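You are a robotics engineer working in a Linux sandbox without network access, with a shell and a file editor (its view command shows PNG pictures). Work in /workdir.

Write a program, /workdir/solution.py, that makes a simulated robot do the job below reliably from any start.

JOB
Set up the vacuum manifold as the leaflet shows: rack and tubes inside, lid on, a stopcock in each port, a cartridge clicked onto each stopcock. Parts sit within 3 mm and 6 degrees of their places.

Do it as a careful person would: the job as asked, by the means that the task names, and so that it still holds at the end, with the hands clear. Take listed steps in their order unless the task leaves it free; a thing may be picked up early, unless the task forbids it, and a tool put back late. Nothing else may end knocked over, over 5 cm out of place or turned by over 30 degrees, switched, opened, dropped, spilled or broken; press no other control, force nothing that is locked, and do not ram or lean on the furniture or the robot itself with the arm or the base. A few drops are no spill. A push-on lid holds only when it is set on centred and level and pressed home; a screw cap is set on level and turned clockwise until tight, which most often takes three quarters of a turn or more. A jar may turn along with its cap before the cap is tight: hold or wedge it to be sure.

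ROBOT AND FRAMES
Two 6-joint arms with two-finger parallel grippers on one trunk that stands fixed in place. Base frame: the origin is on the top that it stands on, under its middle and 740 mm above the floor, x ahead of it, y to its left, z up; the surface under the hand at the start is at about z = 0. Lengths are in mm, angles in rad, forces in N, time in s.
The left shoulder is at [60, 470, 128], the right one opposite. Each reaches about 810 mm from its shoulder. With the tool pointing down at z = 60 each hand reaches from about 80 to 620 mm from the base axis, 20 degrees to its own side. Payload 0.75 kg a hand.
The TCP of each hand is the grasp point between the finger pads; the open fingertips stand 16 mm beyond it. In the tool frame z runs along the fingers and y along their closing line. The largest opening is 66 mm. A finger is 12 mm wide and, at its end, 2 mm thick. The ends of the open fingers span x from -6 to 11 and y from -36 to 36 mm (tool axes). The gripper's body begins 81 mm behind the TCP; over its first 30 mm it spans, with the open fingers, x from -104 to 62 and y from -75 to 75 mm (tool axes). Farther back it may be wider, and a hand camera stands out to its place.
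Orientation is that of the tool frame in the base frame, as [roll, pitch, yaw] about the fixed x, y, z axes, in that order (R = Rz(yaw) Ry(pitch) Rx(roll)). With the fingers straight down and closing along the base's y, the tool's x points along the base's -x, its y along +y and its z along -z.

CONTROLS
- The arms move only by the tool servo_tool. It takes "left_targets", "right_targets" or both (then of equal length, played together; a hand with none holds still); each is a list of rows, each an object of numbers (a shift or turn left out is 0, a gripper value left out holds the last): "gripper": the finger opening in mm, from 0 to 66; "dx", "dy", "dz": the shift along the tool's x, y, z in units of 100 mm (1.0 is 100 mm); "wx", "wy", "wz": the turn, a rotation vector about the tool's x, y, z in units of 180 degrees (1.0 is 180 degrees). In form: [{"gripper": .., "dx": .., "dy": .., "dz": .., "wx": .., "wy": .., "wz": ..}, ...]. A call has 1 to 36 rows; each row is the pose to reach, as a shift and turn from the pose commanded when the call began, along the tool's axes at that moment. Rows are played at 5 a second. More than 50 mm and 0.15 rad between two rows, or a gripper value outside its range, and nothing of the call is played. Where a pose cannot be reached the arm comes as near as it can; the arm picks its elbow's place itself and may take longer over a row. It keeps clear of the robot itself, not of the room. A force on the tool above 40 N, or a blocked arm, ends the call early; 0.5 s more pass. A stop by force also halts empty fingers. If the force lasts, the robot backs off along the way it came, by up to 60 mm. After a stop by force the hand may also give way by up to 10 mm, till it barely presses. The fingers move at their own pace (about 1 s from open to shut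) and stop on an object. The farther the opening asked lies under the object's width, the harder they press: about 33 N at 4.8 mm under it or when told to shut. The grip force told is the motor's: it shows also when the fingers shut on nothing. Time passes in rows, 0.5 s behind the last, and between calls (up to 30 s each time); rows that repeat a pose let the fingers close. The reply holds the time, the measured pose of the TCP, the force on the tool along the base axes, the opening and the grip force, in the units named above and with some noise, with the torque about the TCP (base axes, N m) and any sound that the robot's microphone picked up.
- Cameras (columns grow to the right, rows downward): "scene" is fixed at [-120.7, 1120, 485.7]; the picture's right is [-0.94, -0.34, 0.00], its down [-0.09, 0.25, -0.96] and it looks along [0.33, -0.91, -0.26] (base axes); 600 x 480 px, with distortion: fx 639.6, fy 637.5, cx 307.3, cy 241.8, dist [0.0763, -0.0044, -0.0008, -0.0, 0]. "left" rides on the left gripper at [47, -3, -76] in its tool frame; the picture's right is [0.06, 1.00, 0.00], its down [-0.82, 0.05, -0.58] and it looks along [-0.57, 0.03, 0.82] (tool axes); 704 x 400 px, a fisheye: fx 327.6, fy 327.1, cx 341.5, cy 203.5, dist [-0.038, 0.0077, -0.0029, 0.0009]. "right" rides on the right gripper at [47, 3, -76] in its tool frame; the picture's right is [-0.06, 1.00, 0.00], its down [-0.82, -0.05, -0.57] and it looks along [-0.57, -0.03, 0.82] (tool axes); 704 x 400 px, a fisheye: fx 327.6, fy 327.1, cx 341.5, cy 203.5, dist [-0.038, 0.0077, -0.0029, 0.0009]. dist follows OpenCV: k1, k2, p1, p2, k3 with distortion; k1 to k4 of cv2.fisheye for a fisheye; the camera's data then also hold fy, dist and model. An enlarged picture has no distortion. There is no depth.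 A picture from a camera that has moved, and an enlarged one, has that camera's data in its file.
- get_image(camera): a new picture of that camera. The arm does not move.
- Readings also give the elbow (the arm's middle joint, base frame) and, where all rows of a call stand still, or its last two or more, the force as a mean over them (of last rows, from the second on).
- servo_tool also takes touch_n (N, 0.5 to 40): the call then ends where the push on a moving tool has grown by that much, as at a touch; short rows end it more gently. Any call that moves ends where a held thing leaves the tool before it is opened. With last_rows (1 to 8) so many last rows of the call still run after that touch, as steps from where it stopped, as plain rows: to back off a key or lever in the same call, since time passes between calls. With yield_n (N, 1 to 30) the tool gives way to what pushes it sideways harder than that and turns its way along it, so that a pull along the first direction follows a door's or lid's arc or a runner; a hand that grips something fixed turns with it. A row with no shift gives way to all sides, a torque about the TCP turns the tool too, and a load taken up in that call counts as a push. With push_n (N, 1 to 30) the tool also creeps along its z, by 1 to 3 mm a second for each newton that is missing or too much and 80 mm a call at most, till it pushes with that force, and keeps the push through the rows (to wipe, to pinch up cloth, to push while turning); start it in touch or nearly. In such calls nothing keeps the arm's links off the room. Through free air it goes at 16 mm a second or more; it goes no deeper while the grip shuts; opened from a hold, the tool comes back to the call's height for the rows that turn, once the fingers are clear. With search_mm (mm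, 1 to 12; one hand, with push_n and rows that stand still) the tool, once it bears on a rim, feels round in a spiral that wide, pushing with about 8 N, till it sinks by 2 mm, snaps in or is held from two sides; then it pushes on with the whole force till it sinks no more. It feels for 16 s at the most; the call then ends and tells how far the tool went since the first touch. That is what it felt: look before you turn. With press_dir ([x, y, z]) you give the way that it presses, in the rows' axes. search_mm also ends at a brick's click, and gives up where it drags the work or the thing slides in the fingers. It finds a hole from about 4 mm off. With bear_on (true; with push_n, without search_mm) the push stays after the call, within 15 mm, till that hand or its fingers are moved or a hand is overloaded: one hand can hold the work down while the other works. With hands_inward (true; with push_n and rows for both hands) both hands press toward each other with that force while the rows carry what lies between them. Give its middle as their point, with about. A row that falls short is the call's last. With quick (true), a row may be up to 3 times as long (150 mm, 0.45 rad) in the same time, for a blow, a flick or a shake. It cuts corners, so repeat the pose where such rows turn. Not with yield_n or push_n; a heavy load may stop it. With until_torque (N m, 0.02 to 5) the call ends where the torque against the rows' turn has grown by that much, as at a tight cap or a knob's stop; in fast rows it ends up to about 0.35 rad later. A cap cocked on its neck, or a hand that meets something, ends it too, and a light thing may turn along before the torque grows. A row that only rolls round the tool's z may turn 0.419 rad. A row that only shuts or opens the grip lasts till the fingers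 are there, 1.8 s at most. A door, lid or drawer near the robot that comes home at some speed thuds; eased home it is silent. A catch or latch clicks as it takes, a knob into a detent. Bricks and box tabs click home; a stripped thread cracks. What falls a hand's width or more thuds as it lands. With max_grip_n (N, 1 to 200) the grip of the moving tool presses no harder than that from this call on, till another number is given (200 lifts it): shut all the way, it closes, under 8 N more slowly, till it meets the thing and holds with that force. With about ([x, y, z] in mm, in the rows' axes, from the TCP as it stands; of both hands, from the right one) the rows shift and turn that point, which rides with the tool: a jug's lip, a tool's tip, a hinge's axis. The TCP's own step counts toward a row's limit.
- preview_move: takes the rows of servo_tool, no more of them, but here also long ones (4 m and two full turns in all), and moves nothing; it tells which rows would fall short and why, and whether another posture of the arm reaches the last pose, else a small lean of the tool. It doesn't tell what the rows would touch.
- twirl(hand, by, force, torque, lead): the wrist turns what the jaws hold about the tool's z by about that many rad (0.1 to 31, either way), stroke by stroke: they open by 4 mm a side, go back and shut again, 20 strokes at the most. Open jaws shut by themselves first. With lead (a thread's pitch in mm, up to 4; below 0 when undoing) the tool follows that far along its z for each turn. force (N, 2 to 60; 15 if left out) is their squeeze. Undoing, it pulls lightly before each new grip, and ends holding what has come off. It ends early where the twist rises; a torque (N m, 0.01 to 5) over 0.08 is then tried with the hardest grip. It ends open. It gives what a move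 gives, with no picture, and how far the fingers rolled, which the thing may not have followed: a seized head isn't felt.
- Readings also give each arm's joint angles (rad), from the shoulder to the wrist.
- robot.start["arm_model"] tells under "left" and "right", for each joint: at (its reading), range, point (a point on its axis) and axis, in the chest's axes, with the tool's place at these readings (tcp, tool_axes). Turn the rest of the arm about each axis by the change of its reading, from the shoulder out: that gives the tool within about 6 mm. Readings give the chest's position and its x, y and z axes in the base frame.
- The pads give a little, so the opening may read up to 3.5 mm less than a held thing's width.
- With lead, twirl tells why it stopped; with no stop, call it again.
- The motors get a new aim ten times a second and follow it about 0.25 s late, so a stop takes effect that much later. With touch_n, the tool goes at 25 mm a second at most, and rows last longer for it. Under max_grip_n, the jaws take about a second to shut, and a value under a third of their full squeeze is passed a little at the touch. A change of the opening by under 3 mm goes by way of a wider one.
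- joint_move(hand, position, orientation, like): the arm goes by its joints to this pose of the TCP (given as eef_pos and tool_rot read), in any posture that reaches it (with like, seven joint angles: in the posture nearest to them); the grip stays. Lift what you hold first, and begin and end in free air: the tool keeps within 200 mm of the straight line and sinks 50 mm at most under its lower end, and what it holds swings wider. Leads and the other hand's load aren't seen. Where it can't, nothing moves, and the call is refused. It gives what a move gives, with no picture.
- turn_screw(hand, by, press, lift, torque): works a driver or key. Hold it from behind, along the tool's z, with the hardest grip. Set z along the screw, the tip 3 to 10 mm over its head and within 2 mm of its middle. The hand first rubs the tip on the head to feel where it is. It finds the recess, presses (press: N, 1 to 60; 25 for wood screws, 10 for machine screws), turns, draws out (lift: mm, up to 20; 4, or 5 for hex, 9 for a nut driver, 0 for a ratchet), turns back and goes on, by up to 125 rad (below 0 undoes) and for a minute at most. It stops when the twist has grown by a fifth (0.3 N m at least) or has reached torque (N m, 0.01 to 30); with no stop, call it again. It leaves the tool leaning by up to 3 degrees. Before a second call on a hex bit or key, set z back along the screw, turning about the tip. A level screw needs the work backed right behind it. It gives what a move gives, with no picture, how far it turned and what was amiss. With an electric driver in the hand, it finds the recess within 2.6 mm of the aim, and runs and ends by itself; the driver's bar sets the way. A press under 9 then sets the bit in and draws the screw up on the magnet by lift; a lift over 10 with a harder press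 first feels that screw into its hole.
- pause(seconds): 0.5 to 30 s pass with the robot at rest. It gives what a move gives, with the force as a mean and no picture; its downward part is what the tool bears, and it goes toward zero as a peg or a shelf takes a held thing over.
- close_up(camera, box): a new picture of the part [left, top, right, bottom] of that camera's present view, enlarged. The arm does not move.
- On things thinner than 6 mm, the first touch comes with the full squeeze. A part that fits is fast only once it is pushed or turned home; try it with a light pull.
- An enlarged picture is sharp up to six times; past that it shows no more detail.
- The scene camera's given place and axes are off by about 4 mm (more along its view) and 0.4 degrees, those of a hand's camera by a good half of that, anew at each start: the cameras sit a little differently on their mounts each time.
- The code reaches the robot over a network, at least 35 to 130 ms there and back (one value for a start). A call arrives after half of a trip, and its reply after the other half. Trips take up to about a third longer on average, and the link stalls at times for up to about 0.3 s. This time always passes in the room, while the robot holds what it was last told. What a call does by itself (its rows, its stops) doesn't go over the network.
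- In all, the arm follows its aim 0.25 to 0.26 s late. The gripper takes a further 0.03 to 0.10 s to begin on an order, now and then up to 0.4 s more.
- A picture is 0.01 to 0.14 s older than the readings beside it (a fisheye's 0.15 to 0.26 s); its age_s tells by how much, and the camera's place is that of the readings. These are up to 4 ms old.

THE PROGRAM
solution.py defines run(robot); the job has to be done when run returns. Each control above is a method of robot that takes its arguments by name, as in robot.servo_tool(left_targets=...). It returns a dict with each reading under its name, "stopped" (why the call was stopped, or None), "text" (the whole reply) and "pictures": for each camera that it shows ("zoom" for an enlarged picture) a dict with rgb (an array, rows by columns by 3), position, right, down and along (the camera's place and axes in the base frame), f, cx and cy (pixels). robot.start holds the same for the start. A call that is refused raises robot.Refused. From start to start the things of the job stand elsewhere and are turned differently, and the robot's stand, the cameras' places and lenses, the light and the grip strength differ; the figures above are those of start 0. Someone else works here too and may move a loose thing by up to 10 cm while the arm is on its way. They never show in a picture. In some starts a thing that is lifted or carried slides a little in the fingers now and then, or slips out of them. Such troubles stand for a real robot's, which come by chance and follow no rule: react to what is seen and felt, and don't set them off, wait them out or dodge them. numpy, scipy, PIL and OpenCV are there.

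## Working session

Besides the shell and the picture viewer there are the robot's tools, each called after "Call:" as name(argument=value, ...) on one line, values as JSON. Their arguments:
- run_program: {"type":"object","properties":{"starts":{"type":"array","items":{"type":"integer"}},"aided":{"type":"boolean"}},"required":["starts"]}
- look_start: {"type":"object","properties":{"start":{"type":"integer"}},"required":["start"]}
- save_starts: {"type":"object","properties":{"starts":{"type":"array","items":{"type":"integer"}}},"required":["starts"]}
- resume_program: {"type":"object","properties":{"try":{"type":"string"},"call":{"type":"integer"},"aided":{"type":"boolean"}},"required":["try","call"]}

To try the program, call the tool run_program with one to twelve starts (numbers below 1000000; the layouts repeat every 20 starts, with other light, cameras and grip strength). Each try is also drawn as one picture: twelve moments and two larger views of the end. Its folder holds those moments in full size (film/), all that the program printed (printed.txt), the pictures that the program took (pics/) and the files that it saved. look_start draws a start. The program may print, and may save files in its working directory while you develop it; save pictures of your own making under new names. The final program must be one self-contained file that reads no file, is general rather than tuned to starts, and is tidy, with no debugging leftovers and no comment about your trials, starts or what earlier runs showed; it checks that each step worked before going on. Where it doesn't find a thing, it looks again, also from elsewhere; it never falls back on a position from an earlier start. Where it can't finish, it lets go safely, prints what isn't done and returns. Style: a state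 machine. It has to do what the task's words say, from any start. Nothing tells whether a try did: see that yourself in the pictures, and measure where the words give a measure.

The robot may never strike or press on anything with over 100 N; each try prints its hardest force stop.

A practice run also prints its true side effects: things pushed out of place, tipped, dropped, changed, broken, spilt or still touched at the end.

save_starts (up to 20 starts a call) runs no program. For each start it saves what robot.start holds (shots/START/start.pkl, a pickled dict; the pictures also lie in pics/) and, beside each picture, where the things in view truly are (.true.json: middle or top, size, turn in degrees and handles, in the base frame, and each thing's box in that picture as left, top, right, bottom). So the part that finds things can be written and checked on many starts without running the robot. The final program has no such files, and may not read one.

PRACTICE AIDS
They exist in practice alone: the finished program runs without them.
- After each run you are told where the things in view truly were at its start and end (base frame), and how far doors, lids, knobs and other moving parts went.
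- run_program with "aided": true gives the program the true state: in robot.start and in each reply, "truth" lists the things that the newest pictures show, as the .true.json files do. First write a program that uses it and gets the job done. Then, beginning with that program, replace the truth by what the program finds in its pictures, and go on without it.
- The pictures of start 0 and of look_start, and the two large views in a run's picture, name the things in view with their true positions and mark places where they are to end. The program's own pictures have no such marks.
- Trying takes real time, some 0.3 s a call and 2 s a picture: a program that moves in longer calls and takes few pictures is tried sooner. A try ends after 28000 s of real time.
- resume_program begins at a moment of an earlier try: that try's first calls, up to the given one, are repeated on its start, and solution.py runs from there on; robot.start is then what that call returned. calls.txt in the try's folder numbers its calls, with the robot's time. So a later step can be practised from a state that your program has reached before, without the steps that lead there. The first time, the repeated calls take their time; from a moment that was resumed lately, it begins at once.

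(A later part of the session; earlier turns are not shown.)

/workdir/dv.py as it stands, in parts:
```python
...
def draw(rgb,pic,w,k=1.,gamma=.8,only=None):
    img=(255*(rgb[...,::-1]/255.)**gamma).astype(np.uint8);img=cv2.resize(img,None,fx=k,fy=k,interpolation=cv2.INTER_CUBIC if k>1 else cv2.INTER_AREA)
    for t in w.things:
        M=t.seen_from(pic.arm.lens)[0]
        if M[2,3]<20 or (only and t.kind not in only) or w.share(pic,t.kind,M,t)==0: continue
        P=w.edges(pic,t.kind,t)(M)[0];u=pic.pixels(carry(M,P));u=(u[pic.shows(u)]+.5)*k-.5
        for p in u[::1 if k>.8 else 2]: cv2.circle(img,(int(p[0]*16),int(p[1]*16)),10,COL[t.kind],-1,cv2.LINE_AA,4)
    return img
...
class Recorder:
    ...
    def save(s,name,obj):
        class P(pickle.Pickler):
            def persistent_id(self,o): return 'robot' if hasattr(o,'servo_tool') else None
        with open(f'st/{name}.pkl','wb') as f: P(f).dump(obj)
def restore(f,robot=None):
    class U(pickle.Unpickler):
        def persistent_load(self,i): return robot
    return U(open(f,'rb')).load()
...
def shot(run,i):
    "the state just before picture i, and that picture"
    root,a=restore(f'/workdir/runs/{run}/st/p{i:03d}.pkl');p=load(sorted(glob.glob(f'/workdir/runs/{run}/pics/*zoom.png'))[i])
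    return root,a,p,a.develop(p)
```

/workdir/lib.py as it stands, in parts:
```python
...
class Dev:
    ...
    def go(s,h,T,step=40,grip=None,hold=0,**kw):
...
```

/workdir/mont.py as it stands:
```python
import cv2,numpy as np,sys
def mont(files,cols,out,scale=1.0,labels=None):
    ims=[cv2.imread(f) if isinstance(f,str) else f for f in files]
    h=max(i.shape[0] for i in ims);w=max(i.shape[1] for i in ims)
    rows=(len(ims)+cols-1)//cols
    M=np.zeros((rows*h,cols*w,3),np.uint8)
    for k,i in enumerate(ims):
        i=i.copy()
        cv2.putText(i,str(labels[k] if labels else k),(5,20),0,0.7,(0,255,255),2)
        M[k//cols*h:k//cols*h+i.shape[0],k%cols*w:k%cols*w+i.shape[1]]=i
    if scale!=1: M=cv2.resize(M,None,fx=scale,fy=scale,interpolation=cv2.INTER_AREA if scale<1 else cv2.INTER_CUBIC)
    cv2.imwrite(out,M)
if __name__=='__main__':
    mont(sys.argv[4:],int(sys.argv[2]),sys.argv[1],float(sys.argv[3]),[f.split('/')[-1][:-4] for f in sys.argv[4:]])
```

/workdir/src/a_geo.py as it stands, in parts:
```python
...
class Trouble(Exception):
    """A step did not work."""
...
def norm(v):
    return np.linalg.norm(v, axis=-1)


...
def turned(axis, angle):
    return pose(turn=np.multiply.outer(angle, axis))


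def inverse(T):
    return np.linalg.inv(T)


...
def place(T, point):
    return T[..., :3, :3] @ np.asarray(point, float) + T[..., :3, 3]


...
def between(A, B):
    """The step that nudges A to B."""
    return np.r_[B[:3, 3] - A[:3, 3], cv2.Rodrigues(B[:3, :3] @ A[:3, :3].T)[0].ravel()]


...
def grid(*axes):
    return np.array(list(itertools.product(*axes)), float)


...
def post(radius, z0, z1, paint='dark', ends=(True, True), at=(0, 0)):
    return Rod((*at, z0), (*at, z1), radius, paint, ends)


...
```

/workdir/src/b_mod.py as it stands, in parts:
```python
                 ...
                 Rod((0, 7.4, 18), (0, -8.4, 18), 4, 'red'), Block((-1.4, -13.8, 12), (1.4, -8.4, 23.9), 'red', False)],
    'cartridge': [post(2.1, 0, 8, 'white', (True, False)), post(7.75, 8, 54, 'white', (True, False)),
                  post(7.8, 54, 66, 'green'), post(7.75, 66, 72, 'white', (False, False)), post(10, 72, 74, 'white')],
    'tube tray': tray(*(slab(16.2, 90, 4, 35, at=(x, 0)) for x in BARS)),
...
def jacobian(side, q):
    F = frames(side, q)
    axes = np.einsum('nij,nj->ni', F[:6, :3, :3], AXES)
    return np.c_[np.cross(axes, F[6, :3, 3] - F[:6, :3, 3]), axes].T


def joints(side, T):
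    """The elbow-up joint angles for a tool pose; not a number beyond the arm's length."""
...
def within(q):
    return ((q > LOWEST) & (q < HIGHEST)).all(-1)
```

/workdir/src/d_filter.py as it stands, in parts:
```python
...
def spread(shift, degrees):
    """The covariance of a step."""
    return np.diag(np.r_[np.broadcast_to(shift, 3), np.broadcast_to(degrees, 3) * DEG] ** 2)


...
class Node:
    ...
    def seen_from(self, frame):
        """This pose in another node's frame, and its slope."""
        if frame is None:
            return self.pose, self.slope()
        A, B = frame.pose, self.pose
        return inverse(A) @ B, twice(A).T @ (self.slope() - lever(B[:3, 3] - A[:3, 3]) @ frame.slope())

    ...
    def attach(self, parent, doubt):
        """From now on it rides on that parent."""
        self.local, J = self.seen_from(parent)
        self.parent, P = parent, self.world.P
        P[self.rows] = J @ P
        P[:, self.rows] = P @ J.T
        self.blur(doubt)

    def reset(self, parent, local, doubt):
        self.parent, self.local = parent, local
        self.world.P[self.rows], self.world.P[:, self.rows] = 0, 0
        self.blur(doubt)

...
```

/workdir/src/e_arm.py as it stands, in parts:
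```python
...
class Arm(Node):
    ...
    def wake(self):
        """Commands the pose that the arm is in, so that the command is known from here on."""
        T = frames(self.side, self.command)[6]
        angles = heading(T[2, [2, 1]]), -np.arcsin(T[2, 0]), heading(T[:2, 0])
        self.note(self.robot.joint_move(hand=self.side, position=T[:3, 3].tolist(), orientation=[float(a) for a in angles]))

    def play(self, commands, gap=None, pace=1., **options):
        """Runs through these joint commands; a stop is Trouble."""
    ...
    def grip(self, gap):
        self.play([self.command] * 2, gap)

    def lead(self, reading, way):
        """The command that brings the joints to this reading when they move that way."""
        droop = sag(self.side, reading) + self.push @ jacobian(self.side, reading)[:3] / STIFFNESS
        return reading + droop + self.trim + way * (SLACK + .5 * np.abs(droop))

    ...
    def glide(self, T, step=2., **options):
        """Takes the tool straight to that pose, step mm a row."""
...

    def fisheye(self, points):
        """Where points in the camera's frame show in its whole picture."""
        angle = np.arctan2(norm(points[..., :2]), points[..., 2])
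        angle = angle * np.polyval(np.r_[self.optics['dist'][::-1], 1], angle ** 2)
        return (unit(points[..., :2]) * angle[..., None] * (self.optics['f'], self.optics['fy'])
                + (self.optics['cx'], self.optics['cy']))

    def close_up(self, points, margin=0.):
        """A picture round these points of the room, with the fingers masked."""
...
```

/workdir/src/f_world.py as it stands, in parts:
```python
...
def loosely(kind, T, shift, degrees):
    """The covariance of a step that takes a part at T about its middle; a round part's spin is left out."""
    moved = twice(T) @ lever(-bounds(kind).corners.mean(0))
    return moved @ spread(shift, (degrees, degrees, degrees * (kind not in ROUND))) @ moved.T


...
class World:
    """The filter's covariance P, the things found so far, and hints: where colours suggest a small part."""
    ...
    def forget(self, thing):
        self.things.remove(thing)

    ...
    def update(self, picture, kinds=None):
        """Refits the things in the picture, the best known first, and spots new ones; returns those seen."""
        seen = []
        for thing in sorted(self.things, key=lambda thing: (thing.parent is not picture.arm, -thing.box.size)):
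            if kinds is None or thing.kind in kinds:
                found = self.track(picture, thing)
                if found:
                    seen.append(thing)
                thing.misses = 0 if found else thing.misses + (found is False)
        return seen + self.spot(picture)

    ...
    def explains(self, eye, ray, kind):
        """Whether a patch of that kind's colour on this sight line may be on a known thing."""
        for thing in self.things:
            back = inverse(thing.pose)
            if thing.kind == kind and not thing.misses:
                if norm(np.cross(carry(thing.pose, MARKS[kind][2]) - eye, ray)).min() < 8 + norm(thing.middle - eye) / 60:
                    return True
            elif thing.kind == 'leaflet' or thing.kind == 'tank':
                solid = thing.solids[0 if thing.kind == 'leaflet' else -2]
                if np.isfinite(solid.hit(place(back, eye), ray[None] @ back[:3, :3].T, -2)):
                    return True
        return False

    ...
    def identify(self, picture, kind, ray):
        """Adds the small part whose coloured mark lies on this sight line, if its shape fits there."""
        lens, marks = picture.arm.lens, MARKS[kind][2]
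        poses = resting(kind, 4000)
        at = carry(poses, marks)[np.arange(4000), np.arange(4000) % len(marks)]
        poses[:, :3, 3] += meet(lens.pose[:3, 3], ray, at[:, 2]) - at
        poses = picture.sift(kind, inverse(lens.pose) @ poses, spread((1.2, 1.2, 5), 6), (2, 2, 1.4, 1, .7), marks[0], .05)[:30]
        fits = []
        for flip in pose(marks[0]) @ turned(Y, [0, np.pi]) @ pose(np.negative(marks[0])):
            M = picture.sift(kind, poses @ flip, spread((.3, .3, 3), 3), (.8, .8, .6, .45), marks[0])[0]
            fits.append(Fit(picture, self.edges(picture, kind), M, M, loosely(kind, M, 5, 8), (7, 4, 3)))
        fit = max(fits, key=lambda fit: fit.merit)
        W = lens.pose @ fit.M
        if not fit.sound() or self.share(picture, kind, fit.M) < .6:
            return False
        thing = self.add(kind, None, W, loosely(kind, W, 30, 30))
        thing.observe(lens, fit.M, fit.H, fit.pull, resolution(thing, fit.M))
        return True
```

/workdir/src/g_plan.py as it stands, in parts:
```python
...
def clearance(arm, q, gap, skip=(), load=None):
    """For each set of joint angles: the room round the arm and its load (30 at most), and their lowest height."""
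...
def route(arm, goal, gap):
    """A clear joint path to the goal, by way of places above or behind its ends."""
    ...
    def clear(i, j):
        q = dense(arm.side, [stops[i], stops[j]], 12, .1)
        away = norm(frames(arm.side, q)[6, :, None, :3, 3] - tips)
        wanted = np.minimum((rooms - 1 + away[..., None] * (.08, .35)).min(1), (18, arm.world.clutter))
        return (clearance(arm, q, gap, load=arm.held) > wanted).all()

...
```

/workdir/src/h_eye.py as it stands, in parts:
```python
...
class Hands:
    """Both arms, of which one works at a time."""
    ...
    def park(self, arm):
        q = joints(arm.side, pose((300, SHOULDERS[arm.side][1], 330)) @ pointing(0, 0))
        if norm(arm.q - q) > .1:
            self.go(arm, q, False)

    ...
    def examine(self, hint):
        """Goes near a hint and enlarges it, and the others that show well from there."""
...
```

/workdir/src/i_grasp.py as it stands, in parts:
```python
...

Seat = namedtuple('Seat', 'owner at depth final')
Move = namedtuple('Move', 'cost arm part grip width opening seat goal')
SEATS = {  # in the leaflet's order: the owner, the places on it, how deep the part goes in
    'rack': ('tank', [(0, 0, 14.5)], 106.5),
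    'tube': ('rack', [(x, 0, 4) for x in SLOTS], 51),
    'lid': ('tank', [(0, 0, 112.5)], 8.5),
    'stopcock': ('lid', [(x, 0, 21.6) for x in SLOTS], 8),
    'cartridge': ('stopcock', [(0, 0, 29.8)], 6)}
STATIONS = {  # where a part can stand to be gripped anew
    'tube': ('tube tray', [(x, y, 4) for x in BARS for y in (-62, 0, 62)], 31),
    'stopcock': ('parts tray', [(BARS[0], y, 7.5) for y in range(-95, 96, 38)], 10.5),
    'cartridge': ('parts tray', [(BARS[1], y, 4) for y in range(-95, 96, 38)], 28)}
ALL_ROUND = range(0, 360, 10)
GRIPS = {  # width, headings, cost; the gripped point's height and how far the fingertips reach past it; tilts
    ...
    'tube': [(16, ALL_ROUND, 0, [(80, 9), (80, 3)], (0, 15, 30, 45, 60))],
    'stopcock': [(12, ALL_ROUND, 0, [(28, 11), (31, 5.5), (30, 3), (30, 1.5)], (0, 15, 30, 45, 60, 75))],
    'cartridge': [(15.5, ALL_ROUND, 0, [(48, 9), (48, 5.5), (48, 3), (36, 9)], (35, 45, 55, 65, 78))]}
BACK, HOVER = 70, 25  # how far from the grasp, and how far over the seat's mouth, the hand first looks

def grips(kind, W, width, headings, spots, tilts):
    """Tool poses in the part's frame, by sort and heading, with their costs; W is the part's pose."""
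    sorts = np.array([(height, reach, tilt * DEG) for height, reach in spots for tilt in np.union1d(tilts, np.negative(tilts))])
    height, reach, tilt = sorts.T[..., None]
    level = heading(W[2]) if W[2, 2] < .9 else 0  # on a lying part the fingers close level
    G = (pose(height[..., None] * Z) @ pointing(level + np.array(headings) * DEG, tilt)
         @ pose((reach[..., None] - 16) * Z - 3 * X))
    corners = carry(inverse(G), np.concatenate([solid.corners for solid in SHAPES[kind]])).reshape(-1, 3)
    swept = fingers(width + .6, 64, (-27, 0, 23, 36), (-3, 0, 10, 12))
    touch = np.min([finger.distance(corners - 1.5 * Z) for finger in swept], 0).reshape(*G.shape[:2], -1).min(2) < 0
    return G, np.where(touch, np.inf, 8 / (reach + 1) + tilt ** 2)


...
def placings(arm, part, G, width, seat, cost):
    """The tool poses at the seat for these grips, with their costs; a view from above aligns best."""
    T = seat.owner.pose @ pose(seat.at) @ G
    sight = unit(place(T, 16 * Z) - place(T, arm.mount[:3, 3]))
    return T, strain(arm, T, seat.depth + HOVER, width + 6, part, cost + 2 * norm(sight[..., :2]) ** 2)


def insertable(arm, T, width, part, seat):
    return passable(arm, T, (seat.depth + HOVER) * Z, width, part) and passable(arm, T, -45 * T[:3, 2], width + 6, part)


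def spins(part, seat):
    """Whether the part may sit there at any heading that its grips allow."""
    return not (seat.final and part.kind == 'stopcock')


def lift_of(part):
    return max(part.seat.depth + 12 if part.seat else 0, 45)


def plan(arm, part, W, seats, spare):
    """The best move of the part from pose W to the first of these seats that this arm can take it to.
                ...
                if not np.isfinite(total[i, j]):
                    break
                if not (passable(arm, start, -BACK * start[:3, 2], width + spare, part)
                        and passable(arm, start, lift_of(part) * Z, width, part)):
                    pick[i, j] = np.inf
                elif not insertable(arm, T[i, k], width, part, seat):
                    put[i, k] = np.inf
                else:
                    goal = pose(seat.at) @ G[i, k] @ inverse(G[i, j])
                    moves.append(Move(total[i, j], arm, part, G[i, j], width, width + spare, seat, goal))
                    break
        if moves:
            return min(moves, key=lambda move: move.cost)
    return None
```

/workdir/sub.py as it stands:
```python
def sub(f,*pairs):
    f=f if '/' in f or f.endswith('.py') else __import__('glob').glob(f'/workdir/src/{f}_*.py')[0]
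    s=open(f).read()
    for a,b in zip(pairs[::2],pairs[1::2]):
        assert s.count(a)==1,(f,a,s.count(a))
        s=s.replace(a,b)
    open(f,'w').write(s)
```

View /workdir/v/a.png

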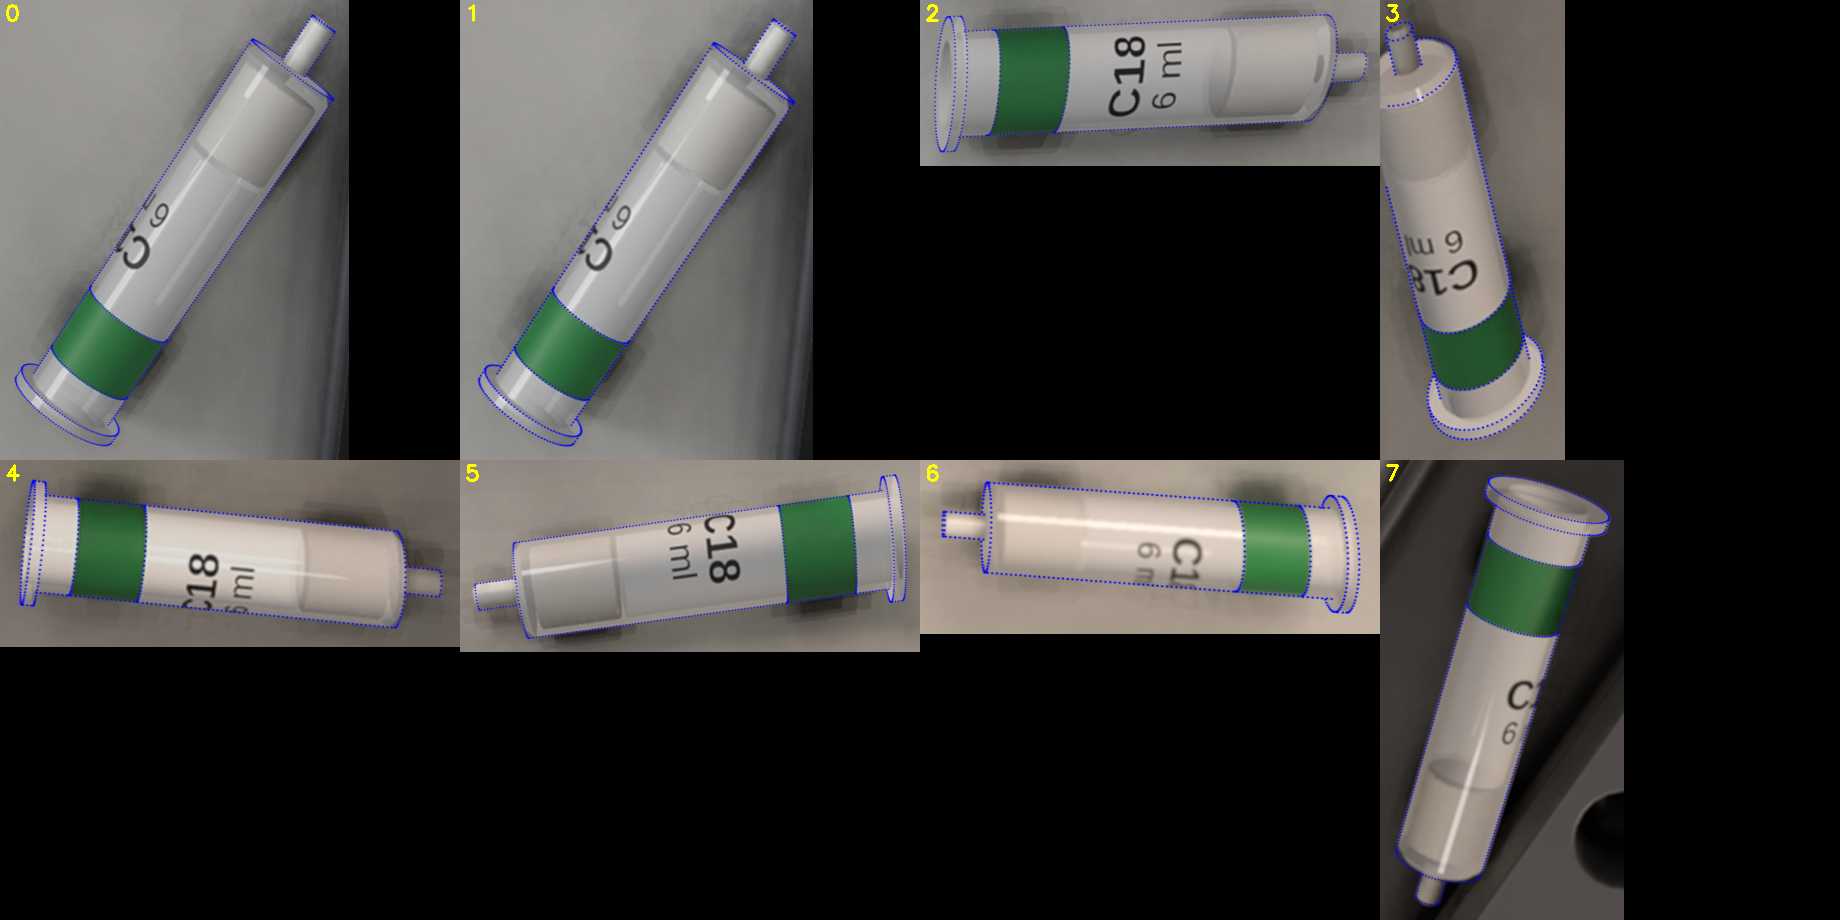

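```bash
cd /workdir; python3 - <<'E'
from sub import sub
sub('b',"""[post(2.1, 0, 8, 'white', (True, False)), post(7.75, 8, 54, 'white', (True, False)),
                  post(7.8, 54, 66, 'green'), post(7.75, 66, 72, 'white', (False, False))""","""[post(2.15, 0, 8, 'white', (True, False)), post(7.8, 8, 54, 'white', (True, False)),
                  post(7.82, 54, 66, 'green'), post(7.8, 66, 72, 'white', (False, False))""")
sub('e',"    def fisheye(self",'''    def press(self, force):
        """Leans with this force on what the hand touches, lets up again, and tells whether that clicked."""
        extra = force @ jacobian(self.side, self.reading)[:3] / STIFFNESS
        self.play([self.command + share * extra for share in (.1, .2, .35, .5, .65, .8, 1, 1, 1)])
        clicked, rest = 'click' in self.text, self.lead(self.reading, 0)
        self.play([rest + .5 * extra, rest])
        return clicked

    def fisheye(self''')
sub('f','''                thing.misses = 0 if found else thing.misses + (found is False)
''','''                thing.misses = 0 if found else thing.misses + (found is False)
''','''        thing = self.add(kind, None, W, loosely(kind, W, 30, 30))
''','''        for old in self.all(kind):
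            if norm(old.middle - place(W, old.box.corners.mean(0))) < (25 if old.misses else 7):
                old.reset(old.parent, inverse(old.parent.pose) @ W if old.parent else W, 0)
                self.forget(old)
        thing = self.add(kind, None, W, loosely(kind, W, 30, 30))
''',"                old.reset(old.parent, inverse(old.parent.pose) @ W if old.parent else W, 0)\n","",
"if thing.kind == kind and not thing.misses:","if thing.kind == kind and (thing.parent or not thing.misses):")
s=open('src/i_grasp.py').read()
a=s.index("Seat = namedtuple");b=s.index("ALL_ROUND = ")
s=s[:a]+'''Move = namedtuple('Move', 'cost arm part grip width opening seat goal')
SEATS = {  # in the leaflet's order: the owner, the places on it, how deep the part goes in
    'rack': ('tank', [(0, 0, 14.5)], 106.5),
    'tube': ('rack', [(x, 0, 4) for x in SLOTS], 51),
    'lid': ('tank', [(0, 0, 112.5)], 8.5),
    'stopcock': ('lid', [(x, 0, 21.6) for x in SLOTS], 8),
    'cartridge': ('stopcock', [(0, 0, 30.9)], 6)}
STATIONS = {  # where a part can stand to be gripped anew
    'tube': ('tube tray', [(x, y, 4) for x in BARS for y in (-62, 0, 62)], 31),
    'stopcock': ('parts tray', [(BARS[0], y, 7) for y in range(-95, 96, 38)], 11),
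    'cartridge': ('parts tray', [(BARS[1], y, 4) for y in range(-95, 96, 38)], 28)}
'''+s[b:]
s=s.replace("def grips(",'''class Seat:
    """A place for a part on its owner; a final one is where the leaflet shows it."""

    def __init__(self, owner, local, depth, final):
        self.owner, self.local, self.depth, self.final = owner, local, depth, final

    @property
    def pose(self):
        return self.owner.pose @ self.local


def grips(''',1).replace("seat.owner.pose @ pose(seat.at) @ G","seat.pose @ G").replace("pose(seat.at) @ G[i, k]","seat.local @ G[i, k]").replace("[(12, ALL_ROUND, 0, [(28, 11), (31, 5.5), (30, 3), (30, 1.5)]","[(12.4, ALL_ROUND, 0, [(29, 11), (32, 5.5), (31, 3), (31, 1.5)]").replace("[(15.5, ALL","[(15.6, ALL")
s+='''

def replan(move, seats):
    """The move as it can be finished with the part as it now sits in the fingers, or None."""
    arm, part = move.arm, move.part
    for seat in seats:
        turns = [0] if not spins(part, seat) else (0, 180) if part.kind in BIG else ALL_ROUND
        G = turned(Z, np.array(turns) * DEG) @ inverse(part.local)
        T, cost = placings(arm, part, G, move.width, seat, .3 * norm(joints(arm.side, seat.pose @ G) - arm.q))
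        for k in np.argsort(cost)[:12]:
            if np.isfinite(cost[k]) and insertable(arm, T[k], move.width, part, seat):
                return move._replace(seat=seat, goal=seat.local @ G[k] @ part.local)
    return None
'''
open('src/i_grasp.py','w').write(s)
E
cat > src/j_job.py <<'E'


# ---------------------------------------------------------------- the job

WEIGHTS = {'rack': 1.2, 'lid': 2.}
PRESSES = {'rack': 2, 'tube': 2, 'lid': 10, 'stopcock': 12, 'cartridge': 15}


class Job:
    """The state machine: each state is a method that returns the next one."""

    def __init__(self, robot):
        self.hands = Hands(robot)
        self.world, self.arms = self.hands.world, self.hands.arms
        self.move, self.places, self.count = None, {}, Counter()

    def seats(self, kind, table=SEATS):
        """The free seats for that kind, or its free stations."""
        owner_kind, spots, depth = table.get(kind, (None, (), 0))
        free = []
        for owner in self.world.all(owner_kind):
            if owner_kind not in SEATS or (owner.seat and owner.seat.final):
                seats = self.places.setdefault((owner, kind), [Seat(owner, pose(at), depth, table is SEATS) for at in spots])
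                free += [seat for seat in seats if all(part.seat is not seat for part in self.world.things)]
        return free

    def tries(self, what, most):
        """Counts a try, and tells whether it is still allowed."""
        self.count[what] += 1
        return self.count[what] <= most

    def aim(self, height, aside=0):
        """The tool's pose that holds the part that high over its seat."""
        return self.move.seat.owner.pose @ pose((0, aside, height)) @ self.move.goal @ inverse(self.move.part.local)

    def astray(self):
        """The step from the part's goal to where it is, in the axes of the seat's owner."""
        return between(self.move.goal, self.move.part.seen_from(self.move.seat.owner)[0])

    def look(self, *points, margin=15):
        return self.world.update(self.move.arm.close_up(np.concatenate(points), margin))

    def round_part(self):
        return carry(self.move.part.pose, self.move.part.box.corners)

    def round_seat(self):
        seat, part = self.move.seat, self.move.part
        if part.kind in BIG:
            return carry(seat.pose @ pose(seat.depth * Z), part.box.corners * (1.1, 1.2, 0))
        return carry(seat.pose @ pose(seat.depth * Z), grid((-26, 26), (-16, 16), (-12, 0)))

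    # ------------------------------------------------------------ finding the things

    def begin(self):
        for arm in self.arms:
            arm.wake()
            self.hands.park(arm)
        return self.survey

    def survey(self):
        missing = [kind for kind in BIG if not self.world.the(kind)]
        if not missing and self.hands.unseen.sum() < 55:
            self.world.clutter = 110
            return self.search
        if not self.tries('survey', 40):
            raise Trouble(f'not found: {missing}')
        self.hands.survey()
        return self.survey

    def search(self):
        def visits(hint):
            return sum(norm(hint.at - at) < 40 for at in self.hands.examined)

        hints = [hint for hint in self.world.hints if visits(hint) < 3]
        if not hints:
            return self.choose
        self.hands.examine(min(hints, key=lambda hint: 1000 * visits(hint) + norm(hint.at - self.arms[1].pose[:3, 3])))
        return self.search

    # ------------------------------------------------------------ one part

    def choose(self):
        kind = next((kind for kind in SEATS if self.seats(kind)), None)
        if kind is None:
            return self.finish
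        loose = [part for part in self.world.all(kind) if not (part.seat and part.seat.final)]
        for spare in (10, 5):
            for part in loose:
                moves = [plan(arm, part, part.pose, sorted(self.seats(kind), key=lambda seat: -norm(seat.pose[:3, 3] - SHOULDERS[arm.side])), spare)
                         for arm in self.arms]
                self.move = min(filter(None, moves), key=lambda move: move.cost, default=None)
                if self.move:
                    return self.approach
        raise Trouble(f'no way to move a {kind}')

    def approach(self):
        arm, part = self.move.arm, self.move.part
        before = part.pose
        self.hands.go(arm, joints(arm.side, before @ self.move.grip @ pose(-BACK * Z)))
        if clearance(arm, arm.q[None], OPEN)[0, 0] > 5:
            arm.grip(OPEN)
        if part not in self.look(self.round_part(), margin=40):
            raise Trouble(f'the {part.kind} is not where it was')
        arm.grip(self.move.opening)
        return self.close_in

    def close_in(self):
        arm, part = self.move.arm, self.move.part
        arm.glide(part.pose @ self.move.grip @ pose(-25 * Z), 6)
        self.look(self.round_part(), margin=30)
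        return self.grasp

    def grasp(self):
        arm, part = self.move.arm, self.move.part
        arm.glide(part.pose @ self.move.grip, 2.5)
        arm.grip(0)
        if not -4.5 < arm.gap - self.move.width < 2:
            raise Trouble(f'the fingers missed the {part.kind}')
        arm.held = part
        part.attach(arm, loosely(part.kind, inverse(self.move.grip), 1, 100 / part.box.size))
        return self.lift

    def lift(self):
        arm, part = self.move.arm, self.move.part
        arm.push = WEIGHTS.get(part.kind, 0) * Z
        arm.glide(pose(lift_of(part) * Z) @ arm.pose, 3)
        part.seat = None
        if part not in self.look(self.round_part()):
            raise Trouble(f'the {part.kind} does not show in the fingers')
        return self.carry

    def carry(self):
        arm, part = self.move.arm, self.move.part
        self.move = replan(self.move, [self.move.seat] + self.seats(part.kind)) or self.move
        height = self.move.seat.depth + HOVER
        for aside in (100, -100) if part.kind == 'lid' else ():
            q = joints(arm.side, self.aim(height + 15, aside))
            if within(q) and route(arm, q, arm.gap):
                self.hands.go(arm, q)
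                self.look(self.round_seat())
        self.hands.go(arm, joints(arm.side, self.aim(height)))
        self.look(self.round_part(), self.round_seat())
        return self.align

    def align(self):
        arm, seat = self.move.arm, self.move.seat
        arm.glide(self.aim(seat.depth + 9), 2.5)
        self.look(self.round_part(), self.round_seat(), margin=5)
        arm.glide(self.aim(seat.depth + 2), 1.5)
        return self.insert

    def insert(self):
        arm, seat = self.move.arm, self.move.seat
        arm.glide(self.aim(seat.depth - 4), 1.2, free=False)
        if self.astray()[2] > seat.depth - 1.8:
            raise Trouble('it bears on the rim')
        return self.sink

    def sink(self):
        self.move.arm.glide(self.aim(0), 3, free=False)
        return self.press

    def press(self):
        arm, part = self.move.arm, self.move.part
        arm.push = 0 * Z
        arm.press(-PRESSES[part.kind] * Z)
        return self.release

    def release(self):
        arm, part, seat = self.move.arm, self.move.part, self.move.seat
        arm.grip(self.move.width + 6)
        arm.held = None
        part.attach(seat.owner, loosely(part.kind, self.move.goal, 1, 60 / part.box.size))
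        arm.glide(arm.pose @ pose(-45 * Z), 4)
        return self.check

    def check(self):
        part, seat = self.move.part, self.move.seat
        self.look(self.round_part(), self.round_seat())
        part.seat = seat
        part.local = part.local @ inverse(self.move.goal) @ seat.local if part.kind in BIG and self.move.goal[0, 0] > 0 else part.local @ turned(Z, np.pi) if part.kind in BIG else part.local
        return self.choose

    def finish(self):
        for arm in self.arms:
            self.hands.park(arm)
E
python3 - <<'E'
import sys; sys.path.insert(0,'/workdir')
from sub import sub
sub('j',"""        part.local = part.local @ inverse(self.move.goal) @ seat.local if part.kind in BIG and self.move.goal[0, 0] > 0 else part.local @ turned(Z, np.pi) if part.kind in BIG else part.local
""","""        if part.kind in BIG and part.local[0, 0] < 0:
            part.local = part.local @ turned(Z, np.pi)
""")
sub('f',"pose((x, y, 4)), spread((1, 1, .5), (1, 1, 0)))","pose((x, y, 4)), spread((1, 1, .5), (1, 1, 0)))")
E
cat > harness.py <<'E'
from dv import *
import dv,traceback
class Spy:
    def __init__(s,robot,log,n=0): s.r=robot;s.start=robot.start;s.n=n;s.log=log;s.t=0;s.last=None
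    def __getattr__(s,k):
        f=getattr(s.r,k)
        if not callable(f) or k=='Refused': return f
        def call(**kw):
            r=f(**kw);s.n+=1;s.t=r.get('time_s',s.t);s.last=r
            if r.get('stopped'): s.log('    STOP '+str(r['stopped'])[:150])
            for key in r:
                if 'sound' in key and r[key]: s.log(f'    SOUND {r[key]}')
            if k=='close_up' and 'truth' in r: pickle.dump(r['truth'],open(f'st/t{Recorder.me.n:03d}.pkl','wb'))
            return r
        return call
_track=World.track
def track(self,pic,th,*a,**k):
    self.lastfit=None;r=_track(self,pic,th,*a,**k);f=self.lastfit;self.lastfit=None
    if r is not None and hasattr(Recorder,'me'): Recorder.me.notes.append(f"{th.kind[:5] if ' ' not in th.kind else th.kind[0]+'T'}{'*'*isinstance(th.parent,Arm)}{'+' if r else '-'}{f.matched*10:.0f}"+('' if r else f'(c{f.colour:.1f}l{f.least:.1f}s{f.surprise:.0f})'))
    return r
_locate=World.locate
def locate(self,*a,**k): self.lastfit=_locate(self,*a,**k);return self.lastfit
World.track=track;World.locate=locate
def r1(v): return '('+' '.join(f'{x:.1f}' for x in v)+')'
def drive(robot,resume=None,stop=lambda job,name:False,hook=None):
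    out=open('log.txt','w',buffering=1);log=lambda s:print(s,file=out);spy=Spy(robot,log)
    if resume: job,name,spy.n=restore(resume,spy);state=getattr(job,name)
    else: job=Job(spy);state=job.begin
    rec=Recorder(job);rec.notes=[];job.log=None
    if hook: state=hook(job,spy,log) or state
    while state:
        name=state.__name__;rec.save(f'c{spy.n:04d}',(job,name,spy.n));n0,p0=spy.n,rec.n;rec.notes.clear()
        if stop(job,name): break
        try: state=job.step(state) if hasattr(job,'step') else state()
        except Trouble as e: log(f'TROUBLE {e}');print('TROUBLE',name,e);state=None
        except Exception: log(traceback.format_exc());print(traceback.format_exc()[-600:]);state=None
        m=job.move;o=f'c{n0} p{p0} {spy.t:.0f}s {name} '
        if m and name=='choose': o+=f'== {m.part.kind} at {r1(m.part.middle)} {m.arm.side} cost {m.cost:.1f} tilt {np.arccos(-m.grip[2,2])/DEG:.0f} seat {r1(m.seat.local[:3,3])}{"" if m.seat.final else " RELAY"} '
        if m and name in('approach','close_in','grasp','lift'): 
            d=between(inverse(m.grip),m.part.seen_from(m.arm)[0]);o+=f'{r1(d[:3])}{r1(d[3:]/DEG)} gap {m.arm.gap:.1f} '
        if m and name in('carry','align','insert','sink','press','release','check'): d=job.astray();o+=f'{r1(d[:3])}{r1(d[3:]/DEG)} '
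        log(o+' '.join(rec.notes))
    rec.save('end',job)
    print('calls',spy.n,'pics',rec.n,'cpu',round(time.process_time()),{k:sum(bool(p.seat and p.seat.final) for p in job.world.all(k)) for k in SEATS})
    return job,spy
E
cat > solution.py <<'E'
import sys; sys.path.insert(0,'/workdir')
from harness import *
def run(robot):
    job,spy=drive(robot)
    print(list(spy.last.keys()))
E
```

```text
(no output)
```

Call:
run_program(starts=[80,85], aided=true)

```text
start 80: the program ran to its end; ended at 550 s after 207 calls; force stops 0; side effects: spe lid is still touched; picture: runs/020_start80/film.png
truly, at the start (base frame, mm): vacuum tank middle [281.0, 13.0, 61.0], turned -87.0 degrees; collection rack middle [174.0, 279.0, 52.0], turned -93.0 degrees; collection tube middle [292.0, 335.0, 49.0], turned -93.0 degrees; collection tube middle [289.0, 273.0, 49.0], turned -93.0 degrees; collection tube middle [286.0, 211.0, 49.0], turned -93.0 degrees; collection tube middle [377.0, 330.0, 49.0], turned -93.0 degrees; collection tube middle [374.0, 268.0, 49.0], turned -93.0 degrees; collection tube middle [371.0, 207.0, 49.0], turned -93.0 degrees; manifold lid middle [195.0, -280.0, 24.0], turned -90.0 degrees; stopcock middle [430.0, 72.0, 19.0], turned -172.0 degrees; stopcock middle [405.0, -465.0, 19.0], turned -166.0 degrees; stopcock middle [454.0, -10.0, 19.0], turned 162.0 degrees; stopcock middle [568.0, -374.0, 19.0], turned -7.0 degrees; stopcock middle [191.0, -94.0, 19.0], turned 79.0 degrees; stopcock middle [445.0, -149.0, 19.0], turned -94.0 degrees; extraction cartridge middle [49.0, -107.0, 9.0], turned -32.0 degrees
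truly, at the end (base frame, mm): vacuum tank middle [281.0, 13.0, 61.0], turned -87.0 degrees; collection rack middle [291.0, 12.0, 63.0], turned -87.0 degrees; collection tube middle [292.0, -11.0, 64.0], turned -177.0 degrees; collection tube middle [294.0, -41.0, 64.0], turned -7.0 degrees; collection tube middle [296.0, -70.0, 64.0], turned 3.0 degrees; collection tube middle [287.0, 94.0, 64.0], turned -177.0 degrees; collection tube middle [288.0, 64.0, 64.0], turned 168.0 degrees; collection tube middle [290.0, 34.0, 64.0], turned -177.0 degrees; manifold lid middle [195.0, -281.0, 68.0], turned -90.0 degrees; stopcock middle [430.0, 72.0, 19.0], turned -172.0 degrees; stopcock middle [405.0, -465.0, 19.0], turned -166.0 degrees; stopcock middle [454.0, -10.0, 19.0], turned 162.0 degrees; stopcock middle [568.0, -374.0, 19.0], turned -7.0 degrees; stopcock middle [191.0, -94.0, 19.0], turned 79.0 degrees; stopcock middle [445.0, -149.0, 19.0], turned -94.0 degrees; extraction cartridge middle [49.0, -107.0, 9.0], turned -32.0 degrees
TROUBLE lift the lid does not show in the fingers
calls 207 pics 62 cpu 115 {'rack': 1, 'tube': 6, 'lid': 0, 'stopcock': 0, 'cartridge': 0}
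['stopped', 'text', '1.18 times; it has an f, cx and cy of its own', 'truth', 'pictures']

start 85: the program ran to its end; ended at 65 s after 21 calls; force stops 0; side effects: none; picture: runs/020_start85/film.png
truly, at the start (base frame, mm): vacuum tank middle [280.0, 9.0, 61.0], turned -89.0 degrees; collection rack middle [184.0, 273.0, 52.0], turned -93.0 degrees; collection tube middle [302.0, 329.0, 49.0], turned -93.0 degrees; collection tube middle [298.0, 267.0, 49.0], turned -93.0 degrees; collection tube middle [295.0, 205.0, 49.0], turned -93.0 degrees; collection tube middle [387.0, 324.0, 49.0], turned -93.0 degrees; collection tube middle [383.0, 262.0, 49.0], turned -93.0 degrees; collection tube middle [380.0, 200.0, 49.0], turned -93.0 degrees; manifold lid middle [195.0, -280.0, 24.0], turned -90.0 degrees; stopcock middle [120.0, -13.0, 19.0], turned 52.0 degrees; stopcock middle [423.0, -22.0, 19.0], turned -27.0 degrees; stopcock middle [434.0, -112.0, 19.0], turned -177.0 degrees; stopcock middle [73.0, -213.0, 19.0], turned -131.0 degrees; stopcock middle [174.0, -15.0, 19.0], turned -160.0 degrees; stopcock middle [120.0, -212.0, 19.0], turned -31.0 degrees; extraction cartridge middle [378.0, -270.0, 41.0], turned 28.0 degrees
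truly, at the end (base frame, mm): vacuum tank middle [280.0, 9.0, 61.0], turned -89.0 degrees; collection rack middle [184.0, 273.0, 52.0], turned -93.0 degrees; collection tube middle [302.0, 329.0, 49.0], turned -93.0 degrees; collection tube middle [298.0, 267.0, 49.0], turned -93.0 degrees; collection tube middle [295.0, 205.0, 49.0], turned -93.0 degrees; collection tube middle [387.0, 324.0, 49.0], turned -93.0 degrees; collection tube middle [383.0, 262.0, 49.0], turned -93.0 degrees; collection tube middle [380.0, 200.0, 49.0], turned -93.0 degrees; manifold lid middle [195.0, -280.0, 24.0], turned -90.0 degrees; stopcock middle [120.0, -13.0, 19.0], turned 52.0 degrees; stopcock middle [423.0, -22.0, 19.0], turned -27.0 degrees; stopcock middle [434.0, -112.0, 19.0], turned -177.0 degrees; stopcock middle [73.0, -213.0, 19.0], turned -131.0 degrees; stopcock middle [174.0, -15.0, 19.0], turned -160.0 degrees; stopcock middle [120.0, -212.0, 19.0], turned -31.0 degrees; extraction cartridge middle [378.0, -270.0, 41.0], turned 28.0 degrees
TROUBLE survey no clear way for the right arm
calls 21 pics 7 cpu 24 {'rack': 0, 'tube': 0, 'lid': 0, 'stopcock': 0, 'cartridge': 0}
['stopped', 'text', '1.23 times; it has an f, cx and cy of its own', 'truth', 'pictures']
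```

```bash
cd /workdir; cut -c1-190 runs/020_start80/log.txt | awk 'NR<=48 || NR>=88' ; cat > see.py <<'E'
from harness import *
def see(run,ii,cols=3,k=.85,raw=False):
    fs=[]
    for i in ii:
        job,a,p,pic=shot(run,i);w=job.world
        if not raw: w.update(pic)
        f=f'/tmp/o{len(fs):02d}.png';cv2.imwrite(f,draw(p['rgb'],pic,w,k));fs.append(f)
    mont(fs,cols,'v/a.png',1,[str(i) for i in ii])
if __name__=='__main__':
    ii=[int(x) for x in sys.argv[2].split(',')];see(sys.argv[1],ii,min(len(ii),3 if len(ii)<7 else 4),.85 if len(ii)<7 else .64,len(sys.argv)>3)
E
python3 see.py 020_start80 22,23,24,28,29,61
```

```text
c0 p0 9s begin 
c4 p0 13s survey finge*+10
c6 p1 30s survey finge*+8 tT-5(c0.5l0.3s7) pT+8 rack+9
c9 p2 36s survey finge*+9 tT-5(c0.5l0.3s1) pT+9 lid-5(c0.5l0.4s0) rack+6
c11 p3 49s survey finge*+9 leafl+8 tT+8 tank+7 rack+8
c14 p4 62s survey leafl+8 pT+8 lid+6 rack-1(c0.0l0.1s0)
c17 p5 68s survey leafl+7 tT+6 pT-6(c0.6l0.1s0) tank+8 rack+9
c19 p6 75s survey leafl+7 pT+7 lid-4(c0.4l0.2s1)
c21 p7 86s survey leafl+8 tT+8 pT+8 lid+9 tank+8 rack+10
c24 p8 86s survey 
c24 p8 95s search pT+8 pT+6 tank-4(c0.4l0.4s4)
c29 p11 106s search cartr+6
c31 p12 115s search leafl+7 stopc+8 leafl-5(c0.5l0.1s1) stopc+8
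c35 p14 127s search pT+8 lid+7 tank+6
c40 p17 127s search 
c40 p17 127s choose == rack at (173.0 280.7 53.7) left cost 2.8 tilt 0 seat (0.0 0.0 14.5) 
c40 p17 141s approach (1.2 -2.7 72.4)(-0.0 0.3 0.3) gap 23.4 tT+8 tank+8 rack+10 tube+10
c45 p18 144s close_in (-1.0 -0.7 24.5)(-0.3 0.0 0.1) gap 23.4 tT+8 rack+10 tube+10 cartr-2(c0.1l0.2s0)
c47 p19 150s grasp (-0.7 -0.1 -0.0)(-0.2 -0.1 0.0) gap 13.2 
c49 p19 154s lift (-0.6 0.3 0.6)(-0.2 -0.2 -0.1) gap 13.2 rack*+9 leafl-2(c0.2l0.1s0) tT+7 pT-4(c0.4l0.0s1) lid+9 tank-3(c0.3l0.2s0) tube+9 cartr-3(c0.1l0.1s0) cartr-4(c0.0l0.2s0) cartr-5(c0
c51 p20 163s carry (-1.3 -1.1 135.8)(0.1 -0.2 -0.2) rack*+9 leafl-6(c0.6l0.1s0) pT+10 cartr+6 cartr+7 stopc+8 stopc+8 stopc+6
c53 p21 174s align (2.1 0.1 107.6)(0.1 -0.2 0.0) rack*+9 leafl-6(c0.6l0.1s0) pT+10 tank+7 cartr+6 cartr+7 stopc+8 stopc+8
c56 p22 178s insert (-1.1 -1.0 103.0)(0.1 -0.0 0.1) 
c57 p22 187s sink (-0.1 -0.4 -0.4)(0.0 -0.1 0.1) 
c59 p22 190s press (-0.1 -0.4 -0.2)(0.0 -0.1 0.1) 
c61 p22 195s release (-1.0 -0.7 0.3)(-0.0 0.2 0.1) 
c63 p22 195s check (-0.4 -0.4 0.8)(0.0 -0.2 -0.0) leafl-5(c0.5l0.1s0) pT+8 tank+7 rack+10 cartr+7 stopc+8
c64 p23 195s choose == tube at (285.6 214.0 49.0) left cost 3.4 tilt 15 seat (82.0 0.0 4.0) 
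c64 p23 204s approach (-0.6 -0.1 70.3)(0.3 0.2 -0.1) gap 26.5 tT+10 tube+8
c68 p24 207s close_in (-0.5 -0.2 25.3)(-0.2 0.1 0.0) gap 26.5 tT+10 tube+9
c70 p25 213s grasp (1.9 0.8 -0.2)(0.1 0.2 -0.0) gap 14.3 
c72 p25 218s lift (1.7 0.8 -0.4)(-0.4 0.0 -0.2) gap 14.3 tube*+8
c74 p26 225s carry (-2.7 1.1 75.6)(-0.2 -0.0 0.2) tube*+8 tank-5(c0.5l0.1s1) rack+10
c76 p27 234s align (0.1 1.0 51.5)(0.1 0.1 -0.1) tube*+9 tank-5(c0.5l0.1s1) rack+9
c79 p28 237s insert (-0.6 -0.1 46.3)(0.0 0.1 0.0) 
c80 p28 242s sink (1.0 0.3 0.3)(-0.0 -0.2 -0.1) 
c81 p28 245s press (0.6 0.9 0.3)(0.2 -0.2 -0.1) 
c83 p28 250s release (-0.2 1.0 0.3)(0.2 -0.0 -0.2) 
c85 p28 250s check (0.3 0.9 0.2)(0.0 -0.2 -0.2) tank-5(c0.5l0.2s0) rack+9 tube+9
c86 p29 250s choose == tube at (288.2 275.9 49.0) left cost 3.4 tilt 15 seat (52.0 0.0 4.0) 
c86 p29 261s approach (0.3 1.0 71.0)(0.3 0.1 -0.2) gap 26.0 tT+10 tube+8
c90 p30 264s close_in (1.0 0.6 25.7)(-0.2 0.3 -0.1) gap 26.0 tube+9
c92 p31 269s grasp (0.9 0.8 0.6)(-0.1 0.1 -0.2) gap 14.5 
c94 p31 274s lift (1.1 0.5 0.4)(-0.3 0.1 -0.3) gap 14.5 tube*+8
c96 p32 280s carry (-1.0 0.3 75.2)(-0.1 -0.1 0.0) tube*+8 tank-6(c0.6l0.1s0) rack+10 tube+9
c98 p33 289s align (0.1 -0.3 53.8)(0.0 0.2 -0.1) tube*+8 tank+8 rack+9 tube+10
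c101 p34 293s insert (0.7 0.1 46.8)(0.2 -0.1 -0.1) 
c102 p34 297s sink (-0.1 -0.9 0.4)(-0.1 0.0 -0.1) 
c174 p53 468s choose == tube at (375.4 334.7 49.0) left cost 2.8 tilt 0 seat (-82.0 0.0 4.0) 
c174 p53 476s approach (-0.6 1.2 69.5)(-0.1 -0.0 -0.2) gap 25.8 tT+8 tube+9
c178 p54 479s close_in (-0.6 0.2 24.5)(-0.2 -0.1 -0.0) gap 25.8 tT+9 tube+9
c180 p55 485s grasp (0.6 0.1 -0.2)(0.1 0.0 -0.1) gap 14.5 
c182 p55 490s lift (0.6 -0.6 -0.2)(0.3 0.0 -0.1) gap 14.5 tube*+8 tT+8
c184 p56 495s carry (-1.6 0.5 73.9)(-0.2 0.4 0.0) tube*+9 tank-6(c0.4l0.4s0) rack+7 tube+6
c186 p57 505s align (0.2 1.1 54.6)(0.2 -0.1 0.1) tube*+8 tank-6(c0.3l0.1s0) rack+6
c189 p58 508s insert (-0.8 0.1 47.1)(0.1 0.0 0.0) 
c190 p58 513s sink (0.4 0.6 0.8)(0.0 0.0 -0.0) 
c191 p58 516s press (1.0 0.9 0.3)(0.1 -0.1 0.0) 
c193 p58 521s release (0.8 0.6 0.4)(0.0 -0.0 0.0) 
c195 p58 521s check (0.5 1.1 0.5)(0.1 -0.1 0.1) tank-6(c0.0l0.3s0) rack+6 tube+9
c196 p59 521s choose == lid at (200.8 -277.6 21.4) right cost 2.5 tilt 15 seat (0.0 0.0 112.5) 
c196 p59 536s approach (-0.1 -0.3 69.9)(-0.1 -0.3 -0.2) gap 39.9 pT+9 lid+6 tank+6 stopc+9
c201 p60 539s close_in (2.7 0.1 25.5)(0.0 0.2 0.1) gap 39.9 pT+9 lid-5(c0.5l0.3s0) tank-5(c0.5l0.1s0) rack-2(c0.0l0.1s0) cartr-4(c0.4l0.3s0) cartr-1(c0.0l0.1s0) stopc+6
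c203 p61 546s grasp (0.5 -0.4 -0.0)(-0.0 0.1 0.2) gap 31.8 
TROUBLE the lid does not show in the fingers
c205 p61 550s lift (0.5 -0.4 0.0)(-0.0 0.1 0.2) gap 31.8 lid*-5(c0.5l0.2s0) pT-6(c0.6l0.0s1) tank-4(c0.4l0.1s0) rack-2(c0.0l0.1s0) cartr-2(c0.1l0.1s0) cartr-2(c0.0l0.1s0) stopc+8
```

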